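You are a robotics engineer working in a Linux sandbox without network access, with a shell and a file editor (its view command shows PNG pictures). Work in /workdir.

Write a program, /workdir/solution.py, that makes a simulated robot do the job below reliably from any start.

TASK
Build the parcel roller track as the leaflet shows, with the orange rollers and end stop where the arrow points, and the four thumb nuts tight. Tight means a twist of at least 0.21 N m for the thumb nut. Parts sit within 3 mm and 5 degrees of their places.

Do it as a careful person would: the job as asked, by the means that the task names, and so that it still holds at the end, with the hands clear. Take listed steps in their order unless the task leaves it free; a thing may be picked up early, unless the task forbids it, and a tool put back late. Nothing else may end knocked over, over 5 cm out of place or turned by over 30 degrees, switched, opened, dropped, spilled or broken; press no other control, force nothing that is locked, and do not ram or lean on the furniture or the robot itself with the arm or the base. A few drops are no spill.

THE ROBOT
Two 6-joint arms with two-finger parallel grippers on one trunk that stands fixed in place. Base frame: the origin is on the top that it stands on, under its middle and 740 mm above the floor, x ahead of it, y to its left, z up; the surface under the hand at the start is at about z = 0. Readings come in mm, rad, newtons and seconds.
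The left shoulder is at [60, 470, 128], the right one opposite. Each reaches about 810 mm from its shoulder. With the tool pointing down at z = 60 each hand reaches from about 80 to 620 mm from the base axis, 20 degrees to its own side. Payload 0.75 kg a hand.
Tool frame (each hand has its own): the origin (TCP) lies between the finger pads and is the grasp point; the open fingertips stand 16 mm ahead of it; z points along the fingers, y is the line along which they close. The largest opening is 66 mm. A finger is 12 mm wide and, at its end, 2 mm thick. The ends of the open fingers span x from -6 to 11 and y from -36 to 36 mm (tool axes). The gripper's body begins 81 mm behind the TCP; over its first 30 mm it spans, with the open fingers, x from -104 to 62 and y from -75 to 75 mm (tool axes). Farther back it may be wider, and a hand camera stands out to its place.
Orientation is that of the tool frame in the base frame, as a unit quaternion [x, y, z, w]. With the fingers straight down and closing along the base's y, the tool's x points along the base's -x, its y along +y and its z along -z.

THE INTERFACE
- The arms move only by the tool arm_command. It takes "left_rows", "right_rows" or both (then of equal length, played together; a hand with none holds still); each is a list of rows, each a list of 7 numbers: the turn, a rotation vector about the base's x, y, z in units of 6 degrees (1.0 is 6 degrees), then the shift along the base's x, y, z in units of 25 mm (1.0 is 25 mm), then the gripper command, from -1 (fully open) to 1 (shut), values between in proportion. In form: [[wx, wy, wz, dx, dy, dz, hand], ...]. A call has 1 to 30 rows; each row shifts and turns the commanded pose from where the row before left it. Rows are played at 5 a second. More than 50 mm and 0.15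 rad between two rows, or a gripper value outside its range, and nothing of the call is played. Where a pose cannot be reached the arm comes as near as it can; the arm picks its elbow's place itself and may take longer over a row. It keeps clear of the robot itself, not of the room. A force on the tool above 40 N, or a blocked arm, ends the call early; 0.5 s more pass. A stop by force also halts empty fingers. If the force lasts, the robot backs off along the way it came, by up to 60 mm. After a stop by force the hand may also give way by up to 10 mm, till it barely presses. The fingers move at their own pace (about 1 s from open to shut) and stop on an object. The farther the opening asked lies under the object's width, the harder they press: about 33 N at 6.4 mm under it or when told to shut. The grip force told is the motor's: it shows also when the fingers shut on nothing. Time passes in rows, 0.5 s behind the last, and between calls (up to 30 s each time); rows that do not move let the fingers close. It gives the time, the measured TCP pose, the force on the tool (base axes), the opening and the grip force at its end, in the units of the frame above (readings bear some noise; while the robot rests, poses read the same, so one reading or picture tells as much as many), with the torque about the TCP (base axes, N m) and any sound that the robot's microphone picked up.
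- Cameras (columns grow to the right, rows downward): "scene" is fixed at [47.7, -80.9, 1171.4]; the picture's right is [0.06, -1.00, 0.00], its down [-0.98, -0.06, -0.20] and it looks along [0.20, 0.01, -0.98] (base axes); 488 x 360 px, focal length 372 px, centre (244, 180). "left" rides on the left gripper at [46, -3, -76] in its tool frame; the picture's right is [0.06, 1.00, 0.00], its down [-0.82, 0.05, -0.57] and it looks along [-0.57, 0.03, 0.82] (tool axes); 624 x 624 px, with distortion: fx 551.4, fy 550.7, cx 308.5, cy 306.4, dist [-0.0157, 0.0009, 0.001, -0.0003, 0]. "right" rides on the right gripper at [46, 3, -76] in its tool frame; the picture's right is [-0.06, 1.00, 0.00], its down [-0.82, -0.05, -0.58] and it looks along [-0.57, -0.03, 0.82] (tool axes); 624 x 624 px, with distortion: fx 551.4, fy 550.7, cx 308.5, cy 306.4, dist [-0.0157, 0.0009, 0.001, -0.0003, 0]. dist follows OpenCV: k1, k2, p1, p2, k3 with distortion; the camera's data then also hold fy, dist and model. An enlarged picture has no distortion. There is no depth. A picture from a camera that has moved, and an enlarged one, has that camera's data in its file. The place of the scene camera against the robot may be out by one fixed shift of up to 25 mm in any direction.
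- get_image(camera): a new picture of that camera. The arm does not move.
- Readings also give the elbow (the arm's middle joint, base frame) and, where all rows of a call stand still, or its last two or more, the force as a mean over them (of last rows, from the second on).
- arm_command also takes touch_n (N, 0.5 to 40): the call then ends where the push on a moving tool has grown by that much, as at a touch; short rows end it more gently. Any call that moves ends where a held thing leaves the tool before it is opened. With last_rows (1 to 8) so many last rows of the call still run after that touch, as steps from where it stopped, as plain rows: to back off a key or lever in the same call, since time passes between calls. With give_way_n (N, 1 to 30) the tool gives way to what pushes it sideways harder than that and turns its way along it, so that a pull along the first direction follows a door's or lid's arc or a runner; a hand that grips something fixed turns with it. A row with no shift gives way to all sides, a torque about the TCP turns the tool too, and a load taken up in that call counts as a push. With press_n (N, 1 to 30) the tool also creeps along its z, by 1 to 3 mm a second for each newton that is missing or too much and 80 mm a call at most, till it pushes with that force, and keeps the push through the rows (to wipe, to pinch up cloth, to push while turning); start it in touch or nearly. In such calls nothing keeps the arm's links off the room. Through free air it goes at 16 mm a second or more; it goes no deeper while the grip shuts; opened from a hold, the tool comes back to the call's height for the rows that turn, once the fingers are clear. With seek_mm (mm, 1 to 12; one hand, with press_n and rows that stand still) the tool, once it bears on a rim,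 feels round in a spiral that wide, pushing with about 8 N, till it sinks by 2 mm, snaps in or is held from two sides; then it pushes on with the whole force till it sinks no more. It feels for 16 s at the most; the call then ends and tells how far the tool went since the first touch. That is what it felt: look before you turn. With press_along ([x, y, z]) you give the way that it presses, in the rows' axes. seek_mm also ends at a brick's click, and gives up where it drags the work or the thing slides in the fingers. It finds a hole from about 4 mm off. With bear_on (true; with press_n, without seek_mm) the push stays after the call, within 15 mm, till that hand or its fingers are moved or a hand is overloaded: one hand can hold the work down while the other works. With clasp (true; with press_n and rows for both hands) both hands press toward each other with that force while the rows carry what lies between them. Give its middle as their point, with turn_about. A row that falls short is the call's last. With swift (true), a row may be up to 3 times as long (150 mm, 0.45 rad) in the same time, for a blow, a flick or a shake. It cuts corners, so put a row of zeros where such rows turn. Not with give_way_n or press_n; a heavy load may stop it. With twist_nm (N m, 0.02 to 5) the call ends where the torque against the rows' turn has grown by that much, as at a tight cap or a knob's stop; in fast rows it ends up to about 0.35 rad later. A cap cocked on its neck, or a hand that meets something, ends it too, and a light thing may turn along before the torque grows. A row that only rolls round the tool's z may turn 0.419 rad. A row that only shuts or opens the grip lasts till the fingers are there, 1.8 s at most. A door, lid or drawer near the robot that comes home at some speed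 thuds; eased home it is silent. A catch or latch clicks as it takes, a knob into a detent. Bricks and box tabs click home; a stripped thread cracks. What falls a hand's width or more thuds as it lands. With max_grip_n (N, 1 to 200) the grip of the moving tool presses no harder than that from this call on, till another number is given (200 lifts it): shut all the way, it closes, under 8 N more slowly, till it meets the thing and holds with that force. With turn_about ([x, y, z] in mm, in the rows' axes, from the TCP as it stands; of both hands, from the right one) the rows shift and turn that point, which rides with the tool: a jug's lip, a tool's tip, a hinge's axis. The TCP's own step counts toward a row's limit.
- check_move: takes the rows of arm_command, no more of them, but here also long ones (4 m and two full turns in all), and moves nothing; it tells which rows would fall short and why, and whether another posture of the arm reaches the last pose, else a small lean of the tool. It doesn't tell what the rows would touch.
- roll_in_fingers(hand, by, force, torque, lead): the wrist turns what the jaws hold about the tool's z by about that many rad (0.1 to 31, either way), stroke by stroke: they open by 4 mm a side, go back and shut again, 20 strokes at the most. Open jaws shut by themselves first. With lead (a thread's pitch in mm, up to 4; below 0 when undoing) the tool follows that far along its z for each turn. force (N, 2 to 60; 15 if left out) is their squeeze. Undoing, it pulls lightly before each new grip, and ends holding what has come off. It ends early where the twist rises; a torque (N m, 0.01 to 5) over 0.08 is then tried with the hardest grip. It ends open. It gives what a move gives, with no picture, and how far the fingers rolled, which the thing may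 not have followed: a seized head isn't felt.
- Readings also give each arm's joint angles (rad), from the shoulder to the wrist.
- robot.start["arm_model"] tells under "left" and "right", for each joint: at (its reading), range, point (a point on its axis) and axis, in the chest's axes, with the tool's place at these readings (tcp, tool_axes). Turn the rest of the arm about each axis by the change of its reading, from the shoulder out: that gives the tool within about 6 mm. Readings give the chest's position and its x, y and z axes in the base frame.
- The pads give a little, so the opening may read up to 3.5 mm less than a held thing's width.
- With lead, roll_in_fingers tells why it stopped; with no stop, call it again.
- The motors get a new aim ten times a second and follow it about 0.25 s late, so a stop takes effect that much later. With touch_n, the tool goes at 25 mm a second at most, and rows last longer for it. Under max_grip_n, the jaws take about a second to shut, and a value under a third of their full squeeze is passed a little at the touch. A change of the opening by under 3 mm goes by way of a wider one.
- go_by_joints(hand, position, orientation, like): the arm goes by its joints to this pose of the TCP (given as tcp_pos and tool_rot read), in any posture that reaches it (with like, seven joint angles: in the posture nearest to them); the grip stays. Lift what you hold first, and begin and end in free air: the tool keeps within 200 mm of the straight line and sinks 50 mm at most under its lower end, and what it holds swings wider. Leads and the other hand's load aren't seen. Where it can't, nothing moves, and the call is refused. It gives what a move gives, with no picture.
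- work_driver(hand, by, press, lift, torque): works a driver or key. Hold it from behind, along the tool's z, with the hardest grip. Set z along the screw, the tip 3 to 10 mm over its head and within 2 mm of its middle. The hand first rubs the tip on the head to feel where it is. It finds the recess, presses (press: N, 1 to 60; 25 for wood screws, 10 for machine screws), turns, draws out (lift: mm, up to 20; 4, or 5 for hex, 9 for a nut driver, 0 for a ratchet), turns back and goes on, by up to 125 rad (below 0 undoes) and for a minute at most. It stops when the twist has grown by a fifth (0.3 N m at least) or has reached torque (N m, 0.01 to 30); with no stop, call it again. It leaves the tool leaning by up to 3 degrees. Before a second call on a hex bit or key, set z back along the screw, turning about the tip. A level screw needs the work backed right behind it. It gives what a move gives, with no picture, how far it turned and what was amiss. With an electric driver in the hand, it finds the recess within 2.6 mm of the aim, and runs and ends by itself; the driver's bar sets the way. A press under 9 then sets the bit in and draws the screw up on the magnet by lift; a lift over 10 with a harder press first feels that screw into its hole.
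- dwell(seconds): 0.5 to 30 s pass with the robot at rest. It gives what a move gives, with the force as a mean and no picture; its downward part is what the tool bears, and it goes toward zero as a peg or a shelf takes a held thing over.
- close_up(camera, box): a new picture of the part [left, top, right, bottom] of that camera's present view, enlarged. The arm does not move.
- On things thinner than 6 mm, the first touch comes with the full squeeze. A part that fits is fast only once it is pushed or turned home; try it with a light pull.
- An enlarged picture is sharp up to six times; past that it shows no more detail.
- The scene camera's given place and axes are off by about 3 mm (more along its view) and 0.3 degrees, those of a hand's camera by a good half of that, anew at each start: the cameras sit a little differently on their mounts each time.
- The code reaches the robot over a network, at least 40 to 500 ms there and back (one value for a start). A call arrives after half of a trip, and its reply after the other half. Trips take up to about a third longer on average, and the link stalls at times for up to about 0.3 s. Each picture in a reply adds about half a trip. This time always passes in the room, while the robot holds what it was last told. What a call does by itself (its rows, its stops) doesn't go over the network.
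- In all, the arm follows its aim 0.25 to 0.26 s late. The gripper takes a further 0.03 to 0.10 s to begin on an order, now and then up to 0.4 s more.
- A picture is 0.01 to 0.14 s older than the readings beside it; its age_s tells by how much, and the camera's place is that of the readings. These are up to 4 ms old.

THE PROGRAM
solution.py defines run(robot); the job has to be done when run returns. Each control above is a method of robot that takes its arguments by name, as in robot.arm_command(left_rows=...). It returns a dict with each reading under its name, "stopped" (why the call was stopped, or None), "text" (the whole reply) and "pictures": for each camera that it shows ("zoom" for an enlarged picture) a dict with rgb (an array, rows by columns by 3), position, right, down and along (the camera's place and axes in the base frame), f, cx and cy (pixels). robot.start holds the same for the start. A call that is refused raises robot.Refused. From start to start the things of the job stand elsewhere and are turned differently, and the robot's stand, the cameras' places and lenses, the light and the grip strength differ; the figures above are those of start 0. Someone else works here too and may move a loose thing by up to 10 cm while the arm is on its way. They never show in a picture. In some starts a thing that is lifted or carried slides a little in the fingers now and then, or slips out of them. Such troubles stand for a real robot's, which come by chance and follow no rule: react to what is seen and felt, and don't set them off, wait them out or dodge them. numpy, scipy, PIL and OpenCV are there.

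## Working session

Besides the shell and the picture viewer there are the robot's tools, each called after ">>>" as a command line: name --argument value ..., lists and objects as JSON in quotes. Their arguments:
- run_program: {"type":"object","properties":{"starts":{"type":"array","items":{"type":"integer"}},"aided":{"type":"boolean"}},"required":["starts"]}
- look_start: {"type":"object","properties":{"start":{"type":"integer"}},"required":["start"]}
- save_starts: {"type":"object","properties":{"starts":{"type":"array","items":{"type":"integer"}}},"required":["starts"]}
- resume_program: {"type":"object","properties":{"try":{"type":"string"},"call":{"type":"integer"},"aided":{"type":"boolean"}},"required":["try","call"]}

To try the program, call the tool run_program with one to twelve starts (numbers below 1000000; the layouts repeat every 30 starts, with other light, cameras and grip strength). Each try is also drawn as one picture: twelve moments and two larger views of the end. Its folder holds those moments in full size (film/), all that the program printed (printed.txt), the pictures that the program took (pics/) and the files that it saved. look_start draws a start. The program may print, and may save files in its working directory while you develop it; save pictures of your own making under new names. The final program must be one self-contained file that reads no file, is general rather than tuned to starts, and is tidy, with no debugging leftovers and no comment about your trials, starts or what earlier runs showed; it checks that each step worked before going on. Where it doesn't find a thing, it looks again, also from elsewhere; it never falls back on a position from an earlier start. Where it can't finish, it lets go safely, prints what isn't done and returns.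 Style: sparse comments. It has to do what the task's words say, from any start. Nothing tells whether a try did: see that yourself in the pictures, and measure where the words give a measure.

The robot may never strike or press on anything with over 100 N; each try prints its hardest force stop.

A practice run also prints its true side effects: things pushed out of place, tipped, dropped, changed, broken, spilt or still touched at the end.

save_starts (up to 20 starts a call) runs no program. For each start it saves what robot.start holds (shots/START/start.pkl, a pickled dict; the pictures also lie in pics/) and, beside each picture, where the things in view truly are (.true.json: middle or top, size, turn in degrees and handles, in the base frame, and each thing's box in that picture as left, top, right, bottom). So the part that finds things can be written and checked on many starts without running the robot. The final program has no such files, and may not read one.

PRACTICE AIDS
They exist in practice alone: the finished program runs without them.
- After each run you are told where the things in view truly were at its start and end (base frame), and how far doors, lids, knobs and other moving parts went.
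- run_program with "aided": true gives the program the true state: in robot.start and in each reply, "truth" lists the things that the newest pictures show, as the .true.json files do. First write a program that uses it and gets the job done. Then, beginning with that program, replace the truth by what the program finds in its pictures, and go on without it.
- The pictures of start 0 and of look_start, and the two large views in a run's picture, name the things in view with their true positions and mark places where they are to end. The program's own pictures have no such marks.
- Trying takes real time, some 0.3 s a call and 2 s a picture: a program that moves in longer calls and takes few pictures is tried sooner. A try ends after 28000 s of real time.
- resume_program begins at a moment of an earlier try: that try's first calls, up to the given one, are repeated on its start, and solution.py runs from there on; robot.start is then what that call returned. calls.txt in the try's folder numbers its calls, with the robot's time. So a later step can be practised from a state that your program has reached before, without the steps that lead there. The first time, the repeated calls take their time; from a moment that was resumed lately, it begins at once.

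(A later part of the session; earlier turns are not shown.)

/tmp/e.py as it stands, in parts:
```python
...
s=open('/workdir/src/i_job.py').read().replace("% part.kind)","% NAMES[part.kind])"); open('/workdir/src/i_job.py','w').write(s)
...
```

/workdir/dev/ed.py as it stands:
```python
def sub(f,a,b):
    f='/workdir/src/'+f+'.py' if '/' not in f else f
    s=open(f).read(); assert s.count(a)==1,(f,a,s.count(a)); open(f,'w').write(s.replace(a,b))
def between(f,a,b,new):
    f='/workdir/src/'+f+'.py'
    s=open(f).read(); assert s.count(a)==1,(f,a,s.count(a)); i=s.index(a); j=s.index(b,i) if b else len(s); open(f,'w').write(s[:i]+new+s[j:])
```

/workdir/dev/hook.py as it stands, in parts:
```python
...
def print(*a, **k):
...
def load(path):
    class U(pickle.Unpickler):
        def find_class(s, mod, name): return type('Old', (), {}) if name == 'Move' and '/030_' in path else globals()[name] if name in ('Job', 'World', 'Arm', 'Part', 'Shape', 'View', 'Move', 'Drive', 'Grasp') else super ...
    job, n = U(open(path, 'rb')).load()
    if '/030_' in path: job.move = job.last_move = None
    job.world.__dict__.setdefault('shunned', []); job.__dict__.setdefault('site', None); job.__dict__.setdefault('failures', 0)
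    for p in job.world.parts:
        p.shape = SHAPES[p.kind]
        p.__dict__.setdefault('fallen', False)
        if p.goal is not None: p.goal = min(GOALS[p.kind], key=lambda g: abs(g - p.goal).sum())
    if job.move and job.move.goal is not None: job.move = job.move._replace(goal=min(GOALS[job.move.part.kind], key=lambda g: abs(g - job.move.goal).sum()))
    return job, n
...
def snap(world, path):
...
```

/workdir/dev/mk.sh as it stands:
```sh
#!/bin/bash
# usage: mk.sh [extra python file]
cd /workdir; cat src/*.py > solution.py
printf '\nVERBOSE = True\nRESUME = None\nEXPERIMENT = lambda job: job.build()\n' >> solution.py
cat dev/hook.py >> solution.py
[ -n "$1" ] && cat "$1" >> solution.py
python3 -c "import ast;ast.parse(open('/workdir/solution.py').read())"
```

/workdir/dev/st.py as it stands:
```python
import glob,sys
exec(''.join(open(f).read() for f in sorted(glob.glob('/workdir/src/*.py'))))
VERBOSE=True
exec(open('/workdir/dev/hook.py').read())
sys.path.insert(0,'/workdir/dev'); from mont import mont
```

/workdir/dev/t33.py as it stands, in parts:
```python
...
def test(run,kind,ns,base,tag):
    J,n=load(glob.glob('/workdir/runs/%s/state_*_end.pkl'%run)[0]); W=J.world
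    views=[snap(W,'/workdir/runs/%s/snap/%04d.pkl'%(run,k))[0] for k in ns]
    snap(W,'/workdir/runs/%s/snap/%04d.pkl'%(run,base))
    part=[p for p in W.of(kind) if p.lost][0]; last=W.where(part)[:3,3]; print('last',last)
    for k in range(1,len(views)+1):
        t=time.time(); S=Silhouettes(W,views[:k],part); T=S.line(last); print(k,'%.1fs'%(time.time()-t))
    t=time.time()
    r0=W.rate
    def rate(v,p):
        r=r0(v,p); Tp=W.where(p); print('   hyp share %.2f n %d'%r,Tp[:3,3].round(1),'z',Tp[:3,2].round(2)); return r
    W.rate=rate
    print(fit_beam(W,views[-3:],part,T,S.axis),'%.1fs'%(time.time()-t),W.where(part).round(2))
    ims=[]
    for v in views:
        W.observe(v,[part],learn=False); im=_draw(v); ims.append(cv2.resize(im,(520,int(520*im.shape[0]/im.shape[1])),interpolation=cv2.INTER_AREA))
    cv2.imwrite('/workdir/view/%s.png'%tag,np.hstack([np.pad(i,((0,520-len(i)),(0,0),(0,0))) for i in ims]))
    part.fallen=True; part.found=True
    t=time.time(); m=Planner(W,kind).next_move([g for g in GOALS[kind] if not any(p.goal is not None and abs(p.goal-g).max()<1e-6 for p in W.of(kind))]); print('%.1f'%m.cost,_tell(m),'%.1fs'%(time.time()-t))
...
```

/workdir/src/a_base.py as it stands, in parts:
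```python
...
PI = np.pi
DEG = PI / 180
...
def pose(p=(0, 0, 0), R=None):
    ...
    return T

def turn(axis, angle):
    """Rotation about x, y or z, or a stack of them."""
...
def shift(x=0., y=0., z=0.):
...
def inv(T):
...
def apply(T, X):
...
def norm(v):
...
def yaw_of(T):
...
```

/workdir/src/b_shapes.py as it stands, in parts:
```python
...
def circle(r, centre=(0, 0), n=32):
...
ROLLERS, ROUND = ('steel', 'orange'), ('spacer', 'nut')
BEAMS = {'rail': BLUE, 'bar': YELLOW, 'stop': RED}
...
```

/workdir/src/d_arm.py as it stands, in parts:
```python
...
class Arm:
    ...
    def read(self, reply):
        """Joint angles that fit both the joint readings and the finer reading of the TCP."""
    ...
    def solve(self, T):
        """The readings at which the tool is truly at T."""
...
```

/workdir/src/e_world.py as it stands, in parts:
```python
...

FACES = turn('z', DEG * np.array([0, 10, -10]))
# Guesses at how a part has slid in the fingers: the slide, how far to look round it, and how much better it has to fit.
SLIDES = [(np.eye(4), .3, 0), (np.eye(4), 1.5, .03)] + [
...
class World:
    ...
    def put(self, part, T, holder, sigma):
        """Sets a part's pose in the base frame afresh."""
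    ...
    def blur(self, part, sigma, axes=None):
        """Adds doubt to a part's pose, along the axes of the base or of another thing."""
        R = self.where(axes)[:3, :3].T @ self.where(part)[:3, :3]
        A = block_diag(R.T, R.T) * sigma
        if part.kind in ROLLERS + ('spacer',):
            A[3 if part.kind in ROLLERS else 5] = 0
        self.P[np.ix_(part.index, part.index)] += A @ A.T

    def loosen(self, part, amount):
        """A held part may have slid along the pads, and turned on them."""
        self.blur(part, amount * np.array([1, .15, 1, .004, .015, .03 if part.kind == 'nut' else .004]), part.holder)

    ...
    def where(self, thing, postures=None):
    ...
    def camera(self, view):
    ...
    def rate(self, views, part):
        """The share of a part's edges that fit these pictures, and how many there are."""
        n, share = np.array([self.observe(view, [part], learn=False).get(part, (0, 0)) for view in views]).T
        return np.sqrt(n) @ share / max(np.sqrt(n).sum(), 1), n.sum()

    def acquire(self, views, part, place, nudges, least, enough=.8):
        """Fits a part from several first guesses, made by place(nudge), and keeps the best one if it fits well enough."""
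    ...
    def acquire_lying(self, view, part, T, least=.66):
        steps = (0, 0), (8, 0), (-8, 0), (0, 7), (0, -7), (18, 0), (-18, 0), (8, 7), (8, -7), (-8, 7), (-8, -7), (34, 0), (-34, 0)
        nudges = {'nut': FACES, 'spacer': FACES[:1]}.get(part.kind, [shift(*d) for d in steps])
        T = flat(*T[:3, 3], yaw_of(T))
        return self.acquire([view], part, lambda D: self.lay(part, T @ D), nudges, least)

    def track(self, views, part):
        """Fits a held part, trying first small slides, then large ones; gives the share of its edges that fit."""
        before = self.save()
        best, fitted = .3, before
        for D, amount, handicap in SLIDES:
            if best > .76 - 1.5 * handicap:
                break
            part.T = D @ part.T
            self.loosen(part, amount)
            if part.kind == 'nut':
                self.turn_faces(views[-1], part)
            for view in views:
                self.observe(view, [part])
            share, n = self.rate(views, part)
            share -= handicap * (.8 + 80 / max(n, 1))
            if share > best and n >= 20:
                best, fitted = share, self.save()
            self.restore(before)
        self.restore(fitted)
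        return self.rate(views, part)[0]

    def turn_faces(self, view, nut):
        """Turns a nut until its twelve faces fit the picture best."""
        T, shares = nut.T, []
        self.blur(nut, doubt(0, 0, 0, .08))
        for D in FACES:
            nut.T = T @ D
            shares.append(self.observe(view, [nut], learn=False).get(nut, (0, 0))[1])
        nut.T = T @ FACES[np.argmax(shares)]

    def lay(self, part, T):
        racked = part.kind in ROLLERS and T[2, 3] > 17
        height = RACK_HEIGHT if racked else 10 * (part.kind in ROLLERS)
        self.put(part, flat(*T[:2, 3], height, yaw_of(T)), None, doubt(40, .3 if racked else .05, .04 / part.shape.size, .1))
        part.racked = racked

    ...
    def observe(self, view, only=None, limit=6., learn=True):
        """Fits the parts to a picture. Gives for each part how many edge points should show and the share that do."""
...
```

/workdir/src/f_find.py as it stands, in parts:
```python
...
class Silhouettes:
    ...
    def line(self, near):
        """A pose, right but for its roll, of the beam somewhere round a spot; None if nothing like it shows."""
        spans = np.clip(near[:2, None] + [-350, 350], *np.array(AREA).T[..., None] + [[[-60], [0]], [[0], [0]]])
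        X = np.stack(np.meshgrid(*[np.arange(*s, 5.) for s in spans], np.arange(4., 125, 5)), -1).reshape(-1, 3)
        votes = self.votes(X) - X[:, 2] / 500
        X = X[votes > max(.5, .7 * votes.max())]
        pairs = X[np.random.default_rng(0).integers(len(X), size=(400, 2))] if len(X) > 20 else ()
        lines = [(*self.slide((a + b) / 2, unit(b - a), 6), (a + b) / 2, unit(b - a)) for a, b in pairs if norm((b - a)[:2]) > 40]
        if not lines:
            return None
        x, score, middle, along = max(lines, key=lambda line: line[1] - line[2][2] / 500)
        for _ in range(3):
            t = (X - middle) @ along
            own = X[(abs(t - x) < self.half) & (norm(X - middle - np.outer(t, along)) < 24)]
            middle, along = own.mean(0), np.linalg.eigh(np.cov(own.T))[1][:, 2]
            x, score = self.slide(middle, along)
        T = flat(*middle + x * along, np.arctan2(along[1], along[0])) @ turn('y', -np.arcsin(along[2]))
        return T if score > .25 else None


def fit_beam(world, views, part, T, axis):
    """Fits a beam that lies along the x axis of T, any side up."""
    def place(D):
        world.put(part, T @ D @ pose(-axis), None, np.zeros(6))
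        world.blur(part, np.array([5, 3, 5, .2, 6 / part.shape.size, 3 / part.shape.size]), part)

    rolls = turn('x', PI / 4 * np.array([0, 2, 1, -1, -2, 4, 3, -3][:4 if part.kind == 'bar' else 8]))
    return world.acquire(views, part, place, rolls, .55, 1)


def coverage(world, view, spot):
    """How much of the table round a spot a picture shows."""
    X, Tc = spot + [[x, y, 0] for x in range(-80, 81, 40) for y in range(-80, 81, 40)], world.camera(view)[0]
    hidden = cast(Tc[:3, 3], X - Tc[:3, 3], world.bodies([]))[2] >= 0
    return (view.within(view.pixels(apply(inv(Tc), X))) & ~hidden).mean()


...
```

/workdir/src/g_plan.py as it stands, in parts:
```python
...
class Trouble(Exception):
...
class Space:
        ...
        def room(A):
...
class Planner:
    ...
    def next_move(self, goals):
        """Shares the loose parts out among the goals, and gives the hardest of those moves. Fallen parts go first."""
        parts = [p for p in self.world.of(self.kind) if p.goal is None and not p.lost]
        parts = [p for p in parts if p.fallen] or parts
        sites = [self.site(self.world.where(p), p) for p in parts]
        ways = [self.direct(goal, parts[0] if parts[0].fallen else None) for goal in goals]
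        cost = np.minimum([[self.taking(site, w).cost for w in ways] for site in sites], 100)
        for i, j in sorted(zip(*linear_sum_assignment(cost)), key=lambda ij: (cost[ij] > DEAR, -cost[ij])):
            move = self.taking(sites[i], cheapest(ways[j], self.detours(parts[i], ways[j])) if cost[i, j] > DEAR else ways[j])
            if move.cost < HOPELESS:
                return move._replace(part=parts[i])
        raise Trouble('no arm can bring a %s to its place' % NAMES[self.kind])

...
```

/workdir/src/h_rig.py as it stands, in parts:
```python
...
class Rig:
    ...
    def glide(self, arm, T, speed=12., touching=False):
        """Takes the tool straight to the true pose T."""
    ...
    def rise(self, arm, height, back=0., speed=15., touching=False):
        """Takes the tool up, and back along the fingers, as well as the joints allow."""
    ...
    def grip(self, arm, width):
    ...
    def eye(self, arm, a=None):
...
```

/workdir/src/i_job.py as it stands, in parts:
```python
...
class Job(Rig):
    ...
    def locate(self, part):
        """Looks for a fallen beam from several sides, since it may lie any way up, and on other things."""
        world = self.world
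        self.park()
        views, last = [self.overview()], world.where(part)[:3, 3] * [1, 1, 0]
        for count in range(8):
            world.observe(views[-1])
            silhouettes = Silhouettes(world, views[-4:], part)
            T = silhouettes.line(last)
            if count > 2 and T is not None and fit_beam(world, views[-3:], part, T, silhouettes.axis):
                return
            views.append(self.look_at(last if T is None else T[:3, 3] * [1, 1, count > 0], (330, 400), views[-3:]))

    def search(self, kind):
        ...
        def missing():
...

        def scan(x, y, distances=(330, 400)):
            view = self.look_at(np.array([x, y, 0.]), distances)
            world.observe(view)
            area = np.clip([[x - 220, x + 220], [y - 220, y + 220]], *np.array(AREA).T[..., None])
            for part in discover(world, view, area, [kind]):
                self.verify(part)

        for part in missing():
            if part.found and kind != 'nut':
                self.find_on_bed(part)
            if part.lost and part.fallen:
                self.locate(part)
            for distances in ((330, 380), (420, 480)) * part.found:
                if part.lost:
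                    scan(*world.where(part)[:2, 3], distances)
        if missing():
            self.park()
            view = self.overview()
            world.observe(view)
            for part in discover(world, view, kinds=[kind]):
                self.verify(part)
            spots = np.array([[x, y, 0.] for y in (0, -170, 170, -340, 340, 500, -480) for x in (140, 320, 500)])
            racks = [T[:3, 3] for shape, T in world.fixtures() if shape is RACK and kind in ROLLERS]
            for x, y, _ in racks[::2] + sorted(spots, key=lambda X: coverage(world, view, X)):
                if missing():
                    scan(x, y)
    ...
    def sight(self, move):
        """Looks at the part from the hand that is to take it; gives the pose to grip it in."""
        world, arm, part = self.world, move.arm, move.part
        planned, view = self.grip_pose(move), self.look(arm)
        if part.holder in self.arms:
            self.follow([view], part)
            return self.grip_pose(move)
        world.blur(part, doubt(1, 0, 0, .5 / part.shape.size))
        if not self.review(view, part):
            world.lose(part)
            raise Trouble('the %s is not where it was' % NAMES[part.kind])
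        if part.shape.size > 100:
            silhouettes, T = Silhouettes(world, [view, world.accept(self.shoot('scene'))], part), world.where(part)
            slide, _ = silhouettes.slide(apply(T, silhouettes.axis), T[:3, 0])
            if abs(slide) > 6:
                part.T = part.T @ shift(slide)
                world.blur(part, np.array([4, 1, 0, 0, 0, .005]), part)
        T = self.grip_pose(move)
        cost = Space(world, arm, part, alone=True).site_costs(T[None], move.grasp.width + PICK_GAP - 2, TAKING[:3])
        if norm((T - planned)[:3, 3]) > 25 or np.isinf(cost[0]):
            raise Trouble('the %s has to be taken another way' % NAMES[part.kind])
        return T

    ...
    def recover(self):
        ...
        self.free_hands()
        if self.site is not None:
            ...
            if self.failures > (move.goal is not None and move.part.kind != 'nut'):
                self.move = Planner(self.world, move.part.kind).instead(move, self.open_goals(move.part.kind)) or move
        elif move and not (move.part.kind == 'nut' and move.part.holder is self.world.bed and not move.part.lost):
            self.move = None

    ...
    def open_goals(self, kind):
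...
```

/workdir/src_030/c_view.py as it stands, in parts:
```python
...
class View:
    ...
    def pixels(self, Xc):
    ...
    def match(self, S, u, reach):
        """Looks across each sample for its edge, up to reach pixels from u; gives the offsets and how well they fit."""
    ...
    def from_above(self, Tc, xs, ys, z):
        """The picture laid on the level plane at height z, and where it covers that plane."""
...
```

View /workdir/view/a.png

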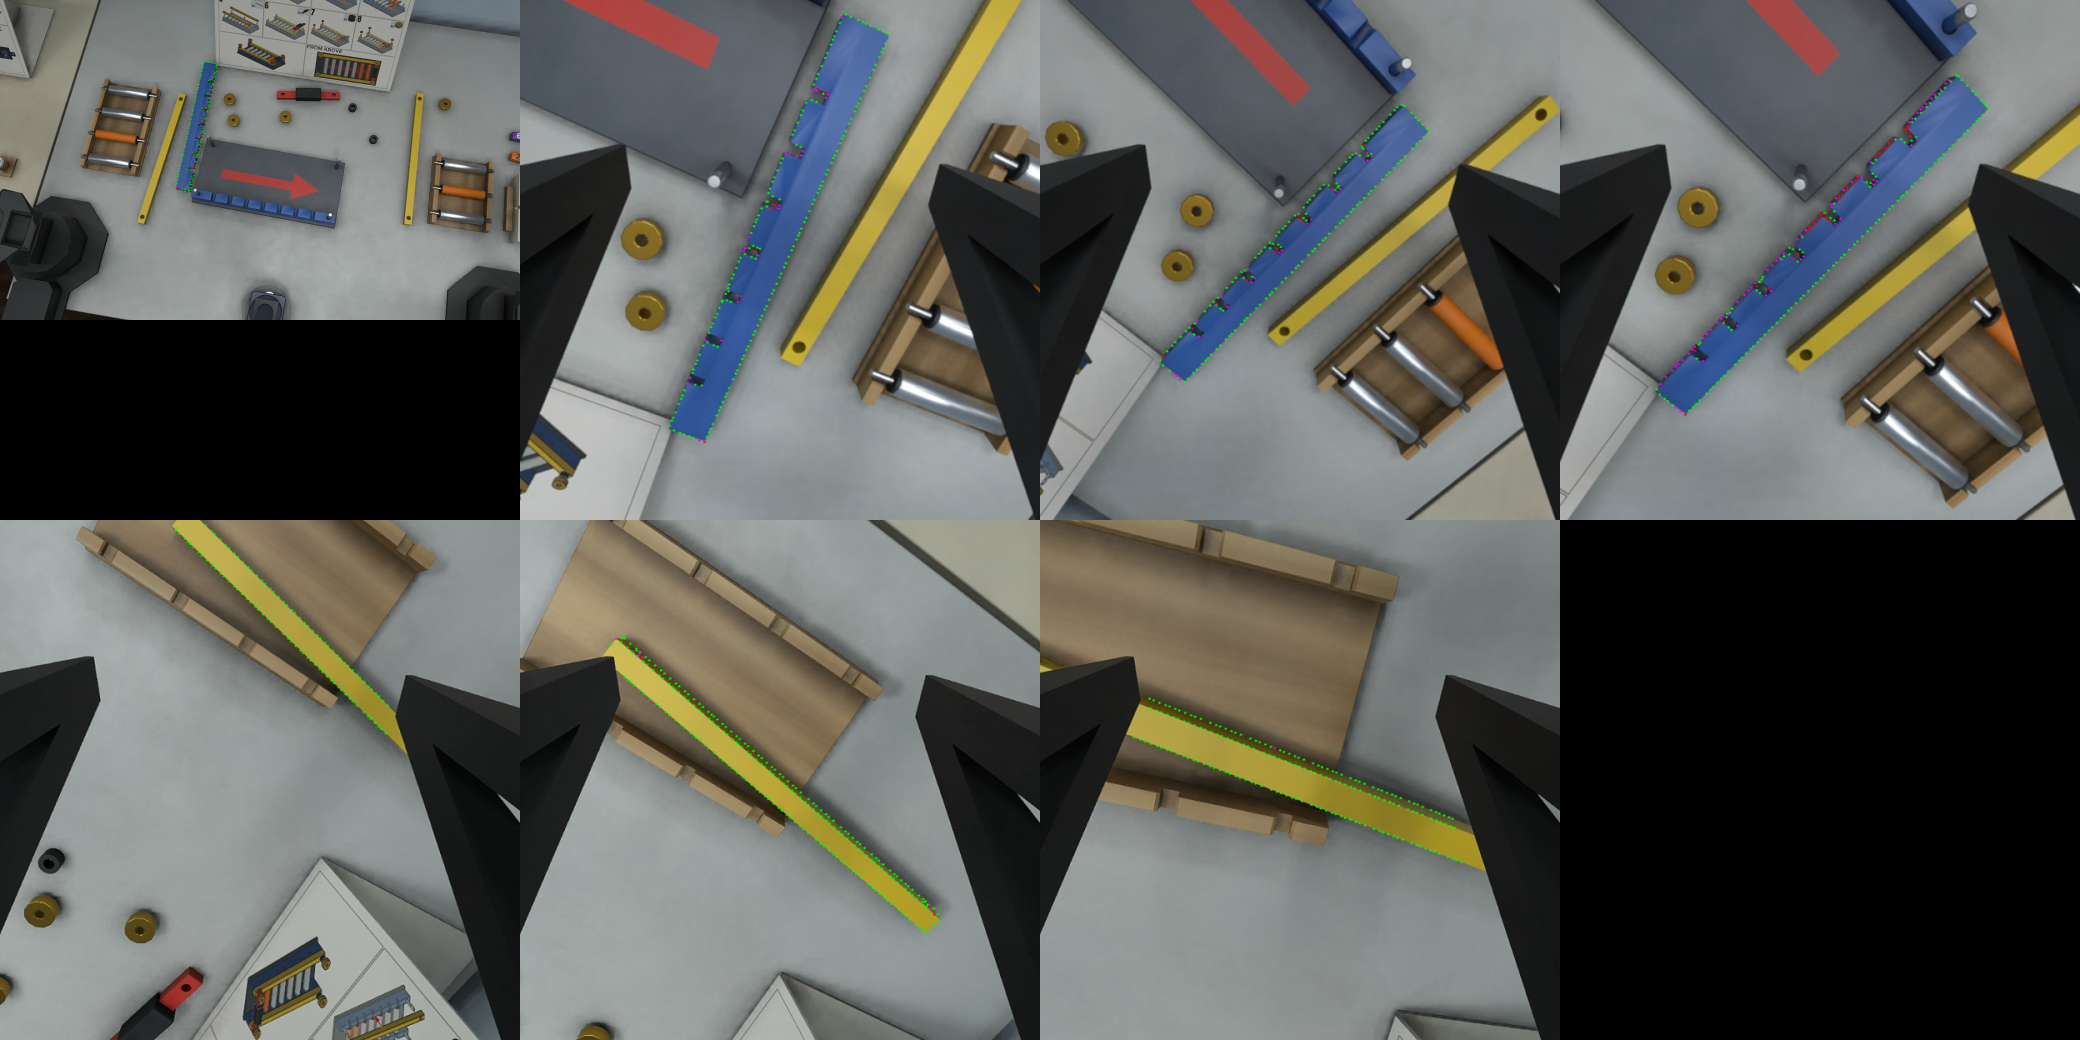

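```bash
cd /workdir; python3 - <<'EOF'
exec(open('/workdir/dev/ed.py').read())
between('f_find','def fit_beam(','def coverage(','''def fit_beam(world, views, part, T, axis):
    """Fits a beam that lies along the x axis of T, any side up."""
    def place(guess):
        world.put(part, guess, None, np.zeros(6))
        world.blur(part, np.array([4, 3, 3, .15, 4 / part.shape.size, 4 / part.shape.size]), part)

    rolls = turn('x', PI / 4 * np.array([0, 2, 1, -1, -2, 4, 3, -3][:4 if part.kind == 'bar' else 8]))
    if world.acquire(views, part, place, [shift(z=z) @ T @ roll @ pose(-axis) for z in (0, -7) for roll in rolls], .4, 1):
        part.lost = not world.acquire(views, part, place, [shift(z=z) @ part.T for z in (0, -2, 2)], .62, 1)
    return not part.lost


''')
sub('f_find',"            middle, along = own.mean(0),","            if len(own) < 10:\n                return None\n            middle, along = own.mean(0),")
EOF
python3 dev/t33.py | grep -v "slide\|share 0.0"
cat > dev/t34.py <<'EOF'
exec(open('/workdir/dev/st.py').read())
import json,re
def truth(n):
    tr=[]
    for c in('scene','left','right'):
        J=json.load(open('/workdir/shots/%d/pics/000_%s.true.json'%(n,c))); J=J if isinstance(J,list) else J['things']
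        tr+=[t for t in J if t['name']=='thumb nut']
    return tr
def cases(starts):
    for n in starts:
        run='/workdir/runs/030_start%d'%n
        J,_=load(glob.glob(run+'/state_*_end.pkl')[0]); W=J.world; tr=truth(n); L=open(run+'/log.txt').read().split('\n')
        for i,l in enumerate(L):
            if l.startswith('  pick nut'):
                vs=[int(re.match(r'   v(\d+)',q).group(1)) for q in L[i+1:i+14] if re.match(r'   v\d+',q) and 'slid' not in q][:2]
                for k,v in enumerate(vs):
                    view,part,_=snap(W,run+'/snap/%04d.pkl'%v)
                    t=min(tr,key=lambda t:norm(np.array(t['centre'][:2])-part.T[:2,3]))
                    if part.holder is None and norm(np.array(t['centre'][:2])-part.T[:2,3])<7: yield n,v,k,W,view,part,t['yaw']*DEG
w30=lambda a:(a/DEG+15)%30-15
if __name__=='__main__' and len(sys.argv)>1:
  for n,v,k,W,view,part,yaw in cases(eval(sys.argv[1])):
    W.observe(view); print(n,v,k,'err %.1f'%w30(yaw_of(part.T)-yaw),end=' | ' if k==0 else '\n')
EOF
python3 dev/t34.py "(9,11,12,13,14,15,17)"
```

```text
last [383.62 237.42   0.  ]
   line (array([380., 234.,  16.]), array([-1.  ,  0.01, -0.03]))
1 0.4s
   line (array([379., 233.,  21.]), array([-1.  , -0.01,  0.02]))
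2 0.6s
   line (array([379., 233.,  21.]), array([-1.  , -0.01,  0.02]))
3 0.9s
   line (array([379., 233.,  20.]), array([-1.  , -0.01,  0.01]))
4 1.1s
   hyp share 0.66 n 634 [379.9 248.2  11.5] z [ 0.   -1.   -0.09]
   hyp share 0.16 n 758 [382.4 234.9  35.9] z [-0.   -0.23 -0.97]
   hyp share 0.10 n 703 [378.8 218.1  13.1] z [-0.01  1.    0.  ]
   hyp share 0.74 n 643 [379.9 248.3  10.5] z [ 0.   -1.   -0.07]
   hyp share 0.77 n 724 [379.8 248.2   9.1] z [ 0.   -1.   -0.01]
   hyp share 0.77 n 724 [379.8 248.1   9. ] z [ 0. -1. -0.]
   hyp share 0.76 n 721 [379.8 248.2   9.3] z [ 0.   -1.   -0.01]
True 4.9s [[ -1.     0.     0.   379.81]
 [ -0.     0.01  -1.   248.17]
 [ -0.    -1.    -0.01   9.13]
 [  0.     0.     0.     1.  ]]
36.1 left x56 face-90 tilt45 handover(250) > right x-2 face0 tilt20 goal [ 0. 60. 11.] 12.3s
last [423.49 256.57   0.  ]
   line (array([418., 363.,  60.]), array([-0.82,  0.1 ,  0.57]))
1 0.3s
   line (array([442., 361.,  19.]), array([-0.99,  0.16,  0.  ]))
2 0.6s
   line (array([442., 362.,  19.]), array([-0.98,  0.17,  0.01]))
3 0.8s
   hyp share 0.68 n 510 [442.5 361.9   6.6] z [ 0. -0.  1.]
   hyp share 0.91 n 503 [440.9 354.1  14.7] z [0.16 0.99 0.  ]
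   hyp share 0.35 n 555 [441.6 357.8  11.2] z [0.09 0.52 0.85]
   hyp share 0.44 n 543 [444.  367.7  12.7] z [-0.14 -0.86  0.49]
   hyp share 0.70 n 508 [442.4 361.8   6.1] z [ 0. -0.  1.]
   hyp share 0.91 n 502 [441.2 353.9  14. ] z [0.16 0.99 0.  ]
   hyp share 0.31 n 548 [441.4 356.2   5.4] z [0.1  0.56 0.82]
   hyp share 0.41 n 536 [443.1 366.    6.8] z [-0.14 -0.84  0.52]
   hyp share 0.91 n 502 [441.2 354.   14.2] z [0.16 0.99 0.  ]
   hyp share 0.91 n 502 [441.1 354.   14.1] z [0.16 0.99 0.  ]
   hyp share 0.91 n 501 [441.2 354.   14.3] z [0.16 0.99 0.  ]
True 2.2s [[ -0.99   0.     0.16 441.23]
 [  0.16  -0.     0.99 353.96]
 [  0.     1.     0.    14.17]
 [  0.     0.     0.     1.  ]]
35.5 left x92 face90 tilt45 handover(320) > right x1 face0 tilt0 goal [ 0. 60. 41.] 15.3s
11 652 0 err -12.4
11 655 1 err -13.8
11 900 0 err 13.7
11 903 1 err -10.3
11 1032 0 err -12.4
11 1035 1 err 13.1
12 772 0 err 13.1
12 775 1 err -8.5
13 804 0 err 14.4
13 807 1 err -7.5
17 719 0 err 14.4
17 722 1 err -6.9
```

```bash
cd /workdir; ls runs/030_start17/pics | head -8; ls runs/030_start17/pics | wc -l; python3 - <<'EOF'
import sys; sys.argv=['x']
exec(open('/workdir/dev/t34.py').read())
for n in (9,14,15,17): print(n,[(t['centre'],t['yaw']) for t in truth(n)])
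EOF
grep -A12 "pick nut" runs/030_start9/log.txt | grep -E "pick|  v" | head -12 | cut -c1-160
```

```text
000_left.json
000_left.png
000_right.json
000_right.png
000_scene.json
000_scene.png
005_zoom.json
005_zoom.png
474
9 [([440.0, 120.0, 8.0], -171.0), ([583.0, 262.0, 8.0], 54.0), ([440.0, 120.0, 8.0], -171.0), ([583.0, 262.0, 8.0], 54.0), ([440.0, 120.0, 8.0], -171.0), ([583.0, 262.0, 8.0], 54.0)]
14 [([458.0, 194.0, 8.0], 80.0), ([404.0, 27.0, 8.0], 69.0), ([458.0, 194.0, 8.0], 80.0), ([404.0, 27.0, 8.0], 69.0), ([458.0, 194.0, 8.0], 80.0), ([404.0, 27.0, 8.0], 69.0)]
15 [([440.0, 402.0, 8.0], 25.0), ([440.0, 402.0, 8.0], 25.0), ([440.0, 402.0, 8.0], 25.0)]
17 [([383.0, 93.0, 8.0], 179.0), ([455.0, 203.0, 8.0], -65.0), ([383.0, 93.0, 8.0], 179.0), ([455.0, 203.0, 8.0], -65.0), ([383.0, 93.0, 8.0], 179.0), ([455.0, 203.0, 8.0], -65.0)]
  pick nut right at [ 421. -166.] cost 3.7 tilt 0 -> [142.  60.  69.]
   v647 r sh0.68 bed(305.4 9.6 -88.03) nut 64:0.61 low:bed0.25
   v650 r sh0.56 bed(305.3 9.5 -88.04) nut 87:0.60 low:bed0.06 sto0.50
   v657 r sh0.61 bed(305.4 9.6 -88.02) nut 92:0.63 slid[-0.69 -0.56  0.01 -0.22  0.08 -9.38] sd[0.57 0.36 0.78 0.35 0.43 3.76] low:rai0.25 ste0.18
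  pick nut right at [ 499. -322.] cost 3.2 tilt 0 -> [142. -60.  69.]
   v746 r sh0.47 bed(305.3 8.8 -88.17) nut 68:0.67 low:
   v749 r sh0.60 bed(305.4 8.7 -88.16) nut 84:0.81 low:
   v755 r sh0.59 bed(305.4 8.7 -88.16) nut 74:0.83 slid[ 1.49 -0.32  1.66  0.26 -0.16 -2.06] sd[0.86 0.57 0.75 0.35 0.43 3.3 ] low:
   v762 l sh0.80 bed(304.8 8.9 -88.21) nut 28:0.78 slid[  1.75  -0.39   1.28   0.27  -0.15 -10.82] sd[0.35 0.28 0.33 0.36 0.49 3.27] low:
  pick nut left at [446. 115.] cost 2.6 tilt 0 -> [-142.  -60.   69.]
   v844 l sh0.46 bed(304.7 8.9 -88.25) nut 70:0.66 low:
   v847 l sh0.61 bed(304.7 8.9 -88.25) nut 86:0.82 low:
```

```bash
cd /workdir; python3 - <<'EOF'
import sys; sys.argv=['x']
exec(open('/workdir/dev/t34.py').read())
rows=[[],[]]
for n,v,k,W,view,part,yaw in cases((11,12,17)):
    W.observe(view); Tc=W.camera(view)[0]; T=W.where(part)
    c=view.pixels(apply(inv(Tc)@T,[0,0,9])); r=23*view.f[0]/apply(inv(Tc)@T,[0,0,9])[2]; s=160/r
    im=cv2.warpAffine(view.rgb[:,:,::-1],np.c_[s*np.eye(2),160-s*c],(320,320),flags=cv2.INTER_CUBIC)
    X=np.c_[circle(14,n=12)@turn('z',-yaw)[:2,:2],np.full(12,15)]+T[:3,3]
    for u in view.pixels(apply(inv(Tc),X)): cv2.circle(im,tuple(((u-c)*s+160).round().astype(int)),2,(0,0,255),-1)
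    rows[k].append(im)
cv2.imwrite('view/a.png',np.vstack([np.hstack(r) for r in rows]))
EOF
```

```text
(no output)
```

View /workdir/view/a.png

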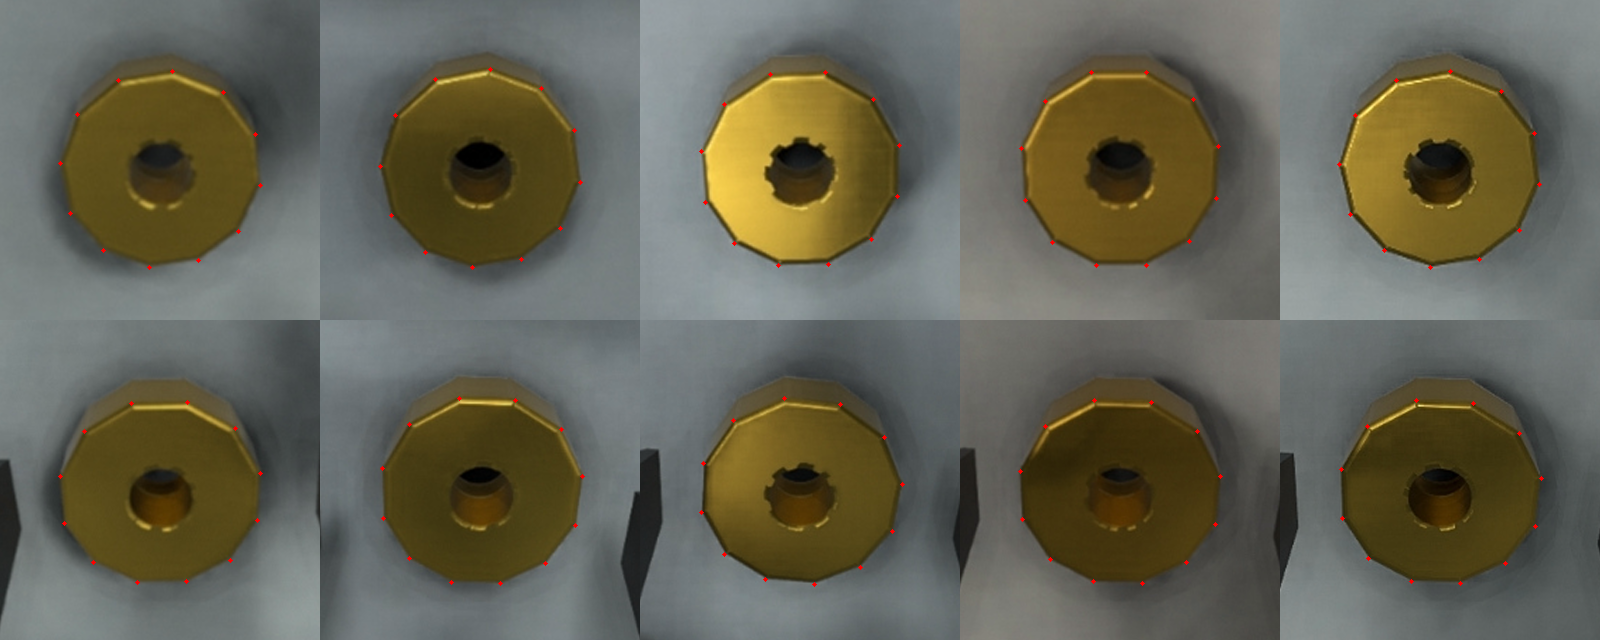

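```bash
cd /workdir; cat > dev/t35.py <<'EOF'
import sys; a=sys.argv; sys.argv=['x']
exec(open('/workdir/dev/t34.py').read())
def faces(view,M,blur,lo,hi,p):
    x=np.arange(-18,18,.2); image,_=view.from_above(M,x,x,15)
    gx,gy,=np.gradient(cv2.GaussianBlur(image,(0,0),blur),axis=(0,1)); r=np.hypot(x[:,None],x); g=(gx+1j*gy)[(r>lo)&(r<hi)]
    s=(abs(g)**p*np.exp(12j*np.angle(g))).sum()
    return np.angle(s)/12, abs(s)/(abs(g)**p).sum()
P=[(1.5,12.7,14.5,1),(2.5,12.7,14.5,1),(2.5,12.7,14.5,2),(4,12.7,14.5,1),(2.5,13.2,14.3,1),(2.5,12.2,15,2)]
for n in (9,11,12,13,14,15,17):
    run='/workdir/runs/030_start%d'%n
    J,_=load(glob.glob(run+'/state_*_end.pkl')[0]); W=J.world; tr=truth(n); L=open(run+'/log.txt').read().split('\n')
    for i,l in enumerate(L):
        if l.startswith('  pick nut'):
            vs=[int(re.match(r'   v(\d+)',q).group(1)) for q in L[i+1:i+14] if re.match(r'   v\d+',q) and 'slid' not in q][:2]
            out=[];old=[]
            for k,v in enumerate(vs):
                view,part,_=snap(W,run+'/snap/%04d.pkl'%v); n_,sh=W.observe(view).get(part,(0,0))
                if sh<.35 or part.holder is not None: break
                M=inv(W.where(part))@W.camera(view)[0]; r=np.array([faces(view,M,*p) for p in P]); out.append((yaw_of(part.T)+r[:,0],r[:,1])); old.append(yaw_of(part.T))
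            if len(out)<2: continue
            t=min(tr,key=lambda t:norm(np.array(t['centre'][:2])-part.T[:2,3])); known=norm(np.array(t['centre'][:2])-part.T[:2,3])<7
            print(n,v,'diff',w30(out[0][0]-out[1][0]).round(1),'q',out[1][1][1].round(2),'old',w30(np.array(old)-out[1][0][1]).round(1),'truth',w30(out[1][0]-t['yaw']*DEG-15*DEG).round(1) if known else '')
EOF
python3 dev/t35.py
```

```text
9 650 diff [1.  1.2 1.1 1.1 1.5 0.9] q 0.43 old [4.3 2.9] truth 
9 749 diff [0.5 0.6 0.7 0.7 0.8 0.6] q 0.4 old [-7.9  0.4] truth 
9 847 diff [ 0.  -0.2 -0.1 -0.6 -0.1 -0.1] q 0.47 old [12.9 11.1] truth 
9 1005 diff [ 0.   0.1  0.2 -0.1  0.2  0.3] q 0.46 old [13.1  1.2] truth 
11 655 diff [-0.1 -0.1 -0.2  0.2 -0.2 -0.2] q 0.39 old [2.5 1.1] truth [ 0.2  0.1  0.2 -0.2  0.1  0.4]
11 767 diff [0.6 0.6 0.5 0.3 0.6 0.5] q 0.48 old [-0.  8.] truth 
11 903 diff [-0.5 -1.  -0.6 -1.3 -1.2 -0.6] q 0.43 old [-1.8  4.2] truth [0.7 0.5 0.4 0.5 0.7 0.4]
11 1035 diff [-0.4 -0.8 -0.7 -1.4 -1.1 -0.3] q 0.47 old [ 2.6 -1.9] truth [ 0.3  0.   0.2 -0.5 -0.2  0.4]
12 670 diff [ 0.1 -0.2 -0.1 -0.2 -0.2 -0.1] q 0.48 old [-15.    0.5] truth 
12 775 diff [-0.3 -0.2 -0.3 -0.4 -0.2 -0.1] q 0.49 old [-2.   6.4] truth [-0.1  0.1  0.1  0.3 -0.1  0.1]
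12 873 diff [ 0.1 -0.  -0.1 -0.4  0.   0.1] q 0.48 old [ 0.7 -7.7] truth 
12 973 diff [-0.5 -0.9 -0.8 -1.4 -1.2 -0.7] q 0.5 old [-6.  13.3] truth 
12 1000 diff [-0.  -0.2 -0.2 -0.4 -0.2 -0.2] q 0.39 old [4.2 2.6] truth 
13 706 diff [-0.  -0.4 -0.4 -0.8 -0.4 -0.2] q 0.45 old [10.8  0.1] truth 
13 807 diff [-0.  -0.2 -0.1 -0.3 -0.3 -0.1] q 0.48 old [-0.8  7.3] truth [0.2 0.2 0.2 0.1 0.1 0.3]
13 941 diff [-0.4 -0.3 -0.3 -0.3 -0.3 -0.3] q 0.57 old [-6.9 -4.3] truth 
13 968 diff [0.2 0.5 0.4 0.8 0.5 0.5] q 0.43 old [-1.9 -9.4] truth 
14 619 diff [0.2 0.6 0.5 0.9 0.9 0.3] q 0.43 old [-7.   0.8] truth 
14 811 diff [-0.1 -0.2  0.  -0.3 -0.2  0. ] q 0.48 old [3.3 0.7] truth 
14 922 diff [-0.2 -0.2 -0.2 -0.1 -0.1 -0.2] q 0.5 old [7.  2.1] truth 
15 642 diff [-0.2  0.2  0.3  0.7  0.2  0.2] q 0.49 old [ 2.  10.2] truth 
15 784 diff [0.5 0.5 0.6 0.5 0.5 0.5] q 0.48 old [0.5 6.9] truth 
15 900 diff [-0.3 -0.6 -0.5 -0.4 -0.5 -0.4] q 0.45 old [ 4.1 -1.7] truth 
15 999 diff [-0.1 -0.1 -0.1 -0.1  0.1 -0.2] q 0.39 old [5.4 1.6] truth 
17 603 diff [-0.2 -0.2 -0.4  0.1 -0.4 -0.5] q 0.39 old [-5.3  1.2] truth 
17 722 diff [-0.1 -0.3 -0.2 -0.9 -0.5  0.1] q 0.5 old [-1.1  7.5] truth [0.6 0.5 0.5 0.6 0.5 0.5]
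17 883 diff [ 0.1  0.4  0.2  0.6  0.7 -0.2] q 0.44 old [1. 9.] truth 
```

```bash
cd /workdir; python3 - <<'EOF'
exec(open('/workdir/dev/ed.py').read())
sub('e_world',"FACES = turn('z', DEG * np.array([0, 10, -10]))\n","")
sub('e_world',"        if part.kind in ROLLERS + ('spacer',):\n","        if part.kind in ROLLERS + ROUND:\n")
sub('e_world',"np.array([1, .15, 1, .004, .015, .03 if part.kind == 'nut' else .004])","np.array([1, .15, 1, .004, .015, .004])")
sub('e_world',"""        nudges = {'nut': FACES, 'spacer': FACES[:1]}.get(part.kind, [shift(*d) for d in steps])
""","""        nudges = [shift(*d) for d in steps[:1 if part.kind in ROUND else None]]
""")
sub('e_world',"""            if part.kind == 'nut':
                self.turn_faces(views[-1], part)
""","")
between('e_world',"    def turn_faces(","    def lay(",'''    def turn_faces(self, view, nut):
        """Turns a nut so that its twelve faces run along the edges round its top."""
        x = np.arange(-18, 18, .2)
        image, _ = view.from_above(inv(self.where(nut)) @ self.camera(view)[0], x, x, nut.shape.hi[2])
        dx, dy = np.gradient(cv2.GaussianBlur(image, (0, 0), 1.5), axis=(0, 1))
        slope = (dx + 1j * dy)[abs(np.hypot(x[:, None], x) - 13.6) < .9]
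        nut.T = nut.T @ turn('z', np.angle((abs(slope) * np.exp(12j * np.angle(slope))).sum()) / 12)

''')
sub('i_job',"""        if part.kind == 'nut':
            world.turn_faces(view, part)
        n, share""","""        n, share""")
sub('i_job',"""        if part.shape.size > 100:
            silhouettes""","""        if part.kind == 'nut':
            world.turn_faces(view, part)
        if part.shape.size > 100:
            silhouettes""")
EOF
cat > dev/t36.py <<'EOF'
import sys; a=sys.argv; sys.argv=['x']
exec(open('/workdir/dev/t34.py').read())
for n in (9,12,13,15):
    run='/workdir/runs/030_start%d'%n
    J,_=load(glob.glob(run+'/state_*_end.pkl')[0]); W=J.world; L=open(run+'/log.txt').read().split('\n'); out=[]
    for l in L:
        m=re.match(r'   v(\d+) .* nut (\d+):([\d.]+) (\w*)',l)
        if m and m.group(4)!='slid':
            r=[]
            for y in (0,7.5,15,22.5):
                view,part,_=snap(W,run+'/snap/%04d.pkl'%int(m.group(1)))
                W.P[part.index[5]]=0;W.P[:,part.index[5]]=0
                part.T=part.T@turn('z',y*DEG); r.append(W.observe(view).get(part,(0,0))[1])
            out.append('%s%s:%.2f-%.2f'%(m.group(4)[:1],m.group(3),min(r),max(r)))
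    print(n,' '.join(out))
EOF
python3 dev/t36.py
```

```text
9 l0.61:0.55-0.61 l0.60:0.49-0.58 o0.52:0.47-0.51 l0.67:0.60-0.69 l0.81:0.72-0.83 o0.48:0.44-0.49 l0.66:0.64-0.72 l0.82:0.80-0.87 o0.77:0.71-0.78 l0.75:0.69-0.74 l0.00:0.00-0.00 l0.91:0.79-0.96 l0.66:0.69-0.73 l0.82:0.79-0.81 o0.67:0.65-0.73 o1.00:0.90-1.00
12 l0.69:0.61-0.70 l0.77:0.72-0.75 o0.66:0.50-0.69 l0.65:0.60-0.64 l0.81:0.73-0.78 o0.76:0.68-0.74 l0.71:0.68-0.73 l0.82:0.74-0.82 o0.74:0.69-0.75 l0.75:0.58-0.70 l0.75:0.71-0.74 l0.71:0.59-0.70 l0.65:0.50-0.62 l0.74:0.68-0.77 o0.67:0.61-0.66 o0.35:0.28-0.49
13 l0.03:0.01-0.03 l0.82:0.68-0.80 o0.68:0.54-0.68 l0.79:0.75-0.83 l0.85:0.66-0.84 o0.75:0.66-0.76 l0.80:0.72-0.78 l0.78:0.78-0.82 o0.78:0.72-0.78 l0.80:0.69-0.76 l0.00:0.00-0.00 l0.93:0.86-1.00 l0.82:0.78-0.85 l0.80:0.73-0.79 l0.67:0.60-0.71 l0.55:0.46-0.65 l0.75:0.67-0.73 o0.60:0.57-0.62
15 l0.75:0.73-0.78 l0.81:0.78-0.83 o0.70:0.68-0.70 l0.83:0.80-0.83 l0.89:0.81-0.84 o0.59:0.54-0.64 l0.62:0.61-0.63 l0.81:0.75-0.80 o0.75:0.70-0.78 l0.64:0.67-0.71 l0.82:0.73-0.82 o0.74:0.73-0.81
```

```bash
cd /workdir; sed -i 's/\bfallen = /askew = /; s/\.fallen\b/.askew/g' src/*.py; sed -i "s/'fallen'/'askew'/" dev/hook.py; sed -i 's/part.fallen/part.askew/' dev/t33.py; python3 - <<'EOF'
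exec(open('/workdir/dev/ed.py').read())
sub('i_job',"""silhouettes.axis):
                return
""","""silhouettes.axis):
                part.found = True
                return
""")
sub('i_job',"""        if missing():
            world.ruled_out = []
""","""        for part in missing():
            part.askew = kind in BEAMS
        if missing():
            world.ruled_out = []
""")
sub('i_job',"""self.open_goals(move.part.kind)) or move
""","""self.open_goals(move.part.kind)) or move
                move.part.askew = move.part.kind in BEAMS
""")
sub('g_plan',"Fallen parts go first.","Those lying askew go first.")
EOF
grep -n "askew\|fallen" src/*.py | cut -c1-150
cat > dev/x3.py <<'EOF'

_p = Job.pick
DROPS = {'rail': [50], 'bar': [52], 'stop': [60]}
def _drop(s, move):
    _p(s, move)
    part, arm = move.part, move.arm
    if not part.askew and DROPS.get(part.kind):
        ang = DROPS[part.kind].pop(0) * DEG; P = s.world.where(part)
        T = max((P @ turn('x', k * ang) @ inv(part.T) for k in (1, -1)), key=lambda T: arm.room(arm.solve(T)))
        if arm.room(arm.solve(T)) < 0: return
        s.glide(arm, T)
        s.grip(arm, 60); s.rise(arm, 40); s.grip(arm, 0)
        raise Trouble('dropped for practice')
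Job.pick = _drop
EOF
dev/mk.sh dev/x3.py
```

```text
src/e_world.py:37:        self.racked = self.found = self.askew = False
src/g_plan.py:250:        """Shares the loose parts out among the goals, and gives the hardest of those moves. Those lying askew go first."""
src/g_plan.py:252:        parts = [p for p in parts if p.askew] or parts
src/g_plan.py:254:        ways = [self.direct(goal, parts[0] if parts[0].askew else None) for goal in goals]
src/i_job.py:27:        if share < .5 and part.holder is None and not part.askew:
src/i_job.py:128:        """Looks for a fallen beam from several sides, since it may lie any way up, and on other things."""
src/i_job.py:158:            if part.lost and part.askew:
src/i_job.py:175:            part.askew = kind in BEAMS
src/i_job.py:253:        may_stick = part.askew or part.holder is self.world.bed
src/i_job.py:293:        part.lost, part.askew = True, part.kind in BEAMS
src/i_job.py:354:                raise Trouble('the nut is askew in the fingers')
src/i_job.py:464:        if part.askew or not self.review(self.look(arm), part):
src/i_job.py:559:                move.part.askew = move.part.kind in BEAMS
```

>>> run_program --starts '[0,2]' --aided true

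```text
start 0: the program ran to its end; ended at 947 s after 665 calls; force stops 0; side effects: none; picture: runs/032_start0/film.png
truly, at the start (base frame, mm): track bed middle [218.0, 5.0, 39.0], turned 80.0 degrees; notched rail middle [306.0, 244.0, 15.0], turned 179.0 degrees; guide bar middle [355.0, 298.0, 8.0], turned 4.0 degrees; spacer middle [356.0, 67.0, 6.0], turned -172.0 degrees; notched rail middle [329.0, -208.0, 15.0], turned -7.0 degrees; guide bar middle [381.0, -270.0, 8.0], turned 0.0 degrees; spacer middle [486.0, -307.0, 6.0], turned -76.0 degrees; end stop middle [464.0, 29.0, 12.0], turned 14.0 degrees; steel roller middle [257.0, 400.0, 24.0], turned 0.0 degrees; steel roller middle [257.0, -380.0, 24.0], turned 0.0 degrees; steel roller middle [369.0, 400.0, 24.0], turned 0.0 degrees; steel roller middle [371.0, -380.0, 24.0], turned 0.0 degrees; steel roller middle [425.0, 400.0, 24.0], turned 0.0 degrees; brake roller middle [315.0, 400.0, 24.0], turned 0.0 degrees; brake roller middle [313.0, -380.0, 24.0], turned 0.0 degrees; thumb nut middle [493.0, 162.0, 8.0], turned -48.0 degrees
truly, at the end (base frame, mm): track bed middle [218.0, 5.0, 39.0], turned 80.0 degrees; notched rail middle [159.0, 17.0, 26.0], turned 80.0 degrees; guide bar middle [160.0, 16.0, 49.0], turned -100.0 degrees; spacer middle [356.0, 67.0, 6.0], turned -172.0 degrees; notched rail middle [277.0, -4.0, 26.0], turned -100.0 degrees; guide bar middle [277.0, -5.0, 49.0], turned 80.0 degrees; spacer middle [486.0, -307.0, 6.0], turned -76.0 degrees; end stop middle [518.0, -12.0, 12.0], turned 7.0 degrees; steel roller middle [225.0, 42.0, 33.0], turned 80.0 degrees; steel roller middle [206.0, -64.0, 33.0], turned -100.0 degrees; steel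 roller middle [218.0, 7.0, 33.0], turned 80.0 degrees; steel roller middle [199.0, -101.0, 33.0], turned -100.0 degrees; steel roller middle [212.0, -29.0, 33.0], turned 80.0 degrees; brake roller middle [238.0, 112.0, 33.0], turned 80.0 degrees; brake roller middle [231.0, 78.0, 33.0], turned -100.0 degrees; thumb nut middle [493.0, 162.0, 8.0], turned -48.0 degrees
Giving up: the end stops do not get into place
Not done: end stop, thumb nut, thumb nut, thumb nut, thumb nut, spacer, spacer
END call 664 t 946.8 cpu 128 MB 253

start 2: the program ran to its end; ended at 1885 s after 1127 calls; force stops 0; side effects: none; picture: runs/032_start2/film.png
truly, at the start (base frame, mm): track bed middle [194.0, 13.0, 39.0], turned 98.0 degrees; notched rail middle [302.0, 223.0, 15.0], turned 3.0 degrees; guide bar middle [249.0, 285.0, 8.0], turned -179.0 degrees; spacer middle [503.0, 190.0, 6.0], turned -90.0 degrees; notched rail middle [423.0, -226.0, 15.0], turned -3.0 degrees; guide bar middle [381.0, -270.0, 8.0], turned 0.0 degrees; spacer middle [422.0, -134.0, 6.0], turned 160.0 degrees; end stop middle [481.0, -22.0, 12.0], turned 7.0 degrees; steel roller middle [257.0, 400.0, 24.0], turned 0.0 degrees; steel roller middle [257.0, -380.0, 24.0], turned 0.0 degrees; steel roller middle [369.0, 400.0, 24.0], turned 0.0 degrees; steel roller middle [371.0, -380.0, 24.0], turned 0.0 degrees; steel roller middle [425.0, 400.0, 24.0], turned 0.0 degrees; brake roller middle [315.0, 400.0, 24.0], turned 0.0 degrees; brake roller middle [313.0, -380.0, 24.0], turned 0.0 degrees; thumb nut middle [563.0, 451.0, 8.0], turned 1.0 degrees
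truly, at the end (base frame, mm): track bed middle [194.0, 13.0, 39.0], turned 98.0 degrees; notched rail middle [253.0, 22.0, 26.0], turned 98.0 degrees; guide bar middle [254.0, 21.0, 49.0], turned 98.0 degrees; spacer middle [155.0, -136.0, 63.0], turned -126.0 degrees; notched rail middle [135.0, 5.0, 26.0], turned 98.0 degrees; guide bar middle [135.0, 6.0, 49.0], turned 98.0 degrees; spacer middle [274.0, -118.0, 63.0], turned -93.0 degrees; end stop middle [174.0, 154.0, 69.0], turned 98.0 degrees; steel roller middle [196.0, 14.0, 33.0], turned 98.0 degrees; steel roller middle [206.0, -58.0, 33.0], turned -82.0 degrees; steel roller middle [201.0, -22.0, 33.0], turned 98.0 degrees; steel roller middle [211.0, -93.0, 33.0], turned -82.0 degrees; steel roller middle [191.0, 49.0, 33.0], turned 98.0 degrees; brake roller middle [180.0, 121.0, 33.0], turned 98.0 degrees; brake roller middle [185.0, 86.0, 33.0], turned -82.0 degrees; thumb nut middle [114.0, 145.0, 76.0], turned 41.0 degrees
Done: the track is built and its nuts are tight.
END call 1127 t 1885.1 cpu 179 MB 261
```

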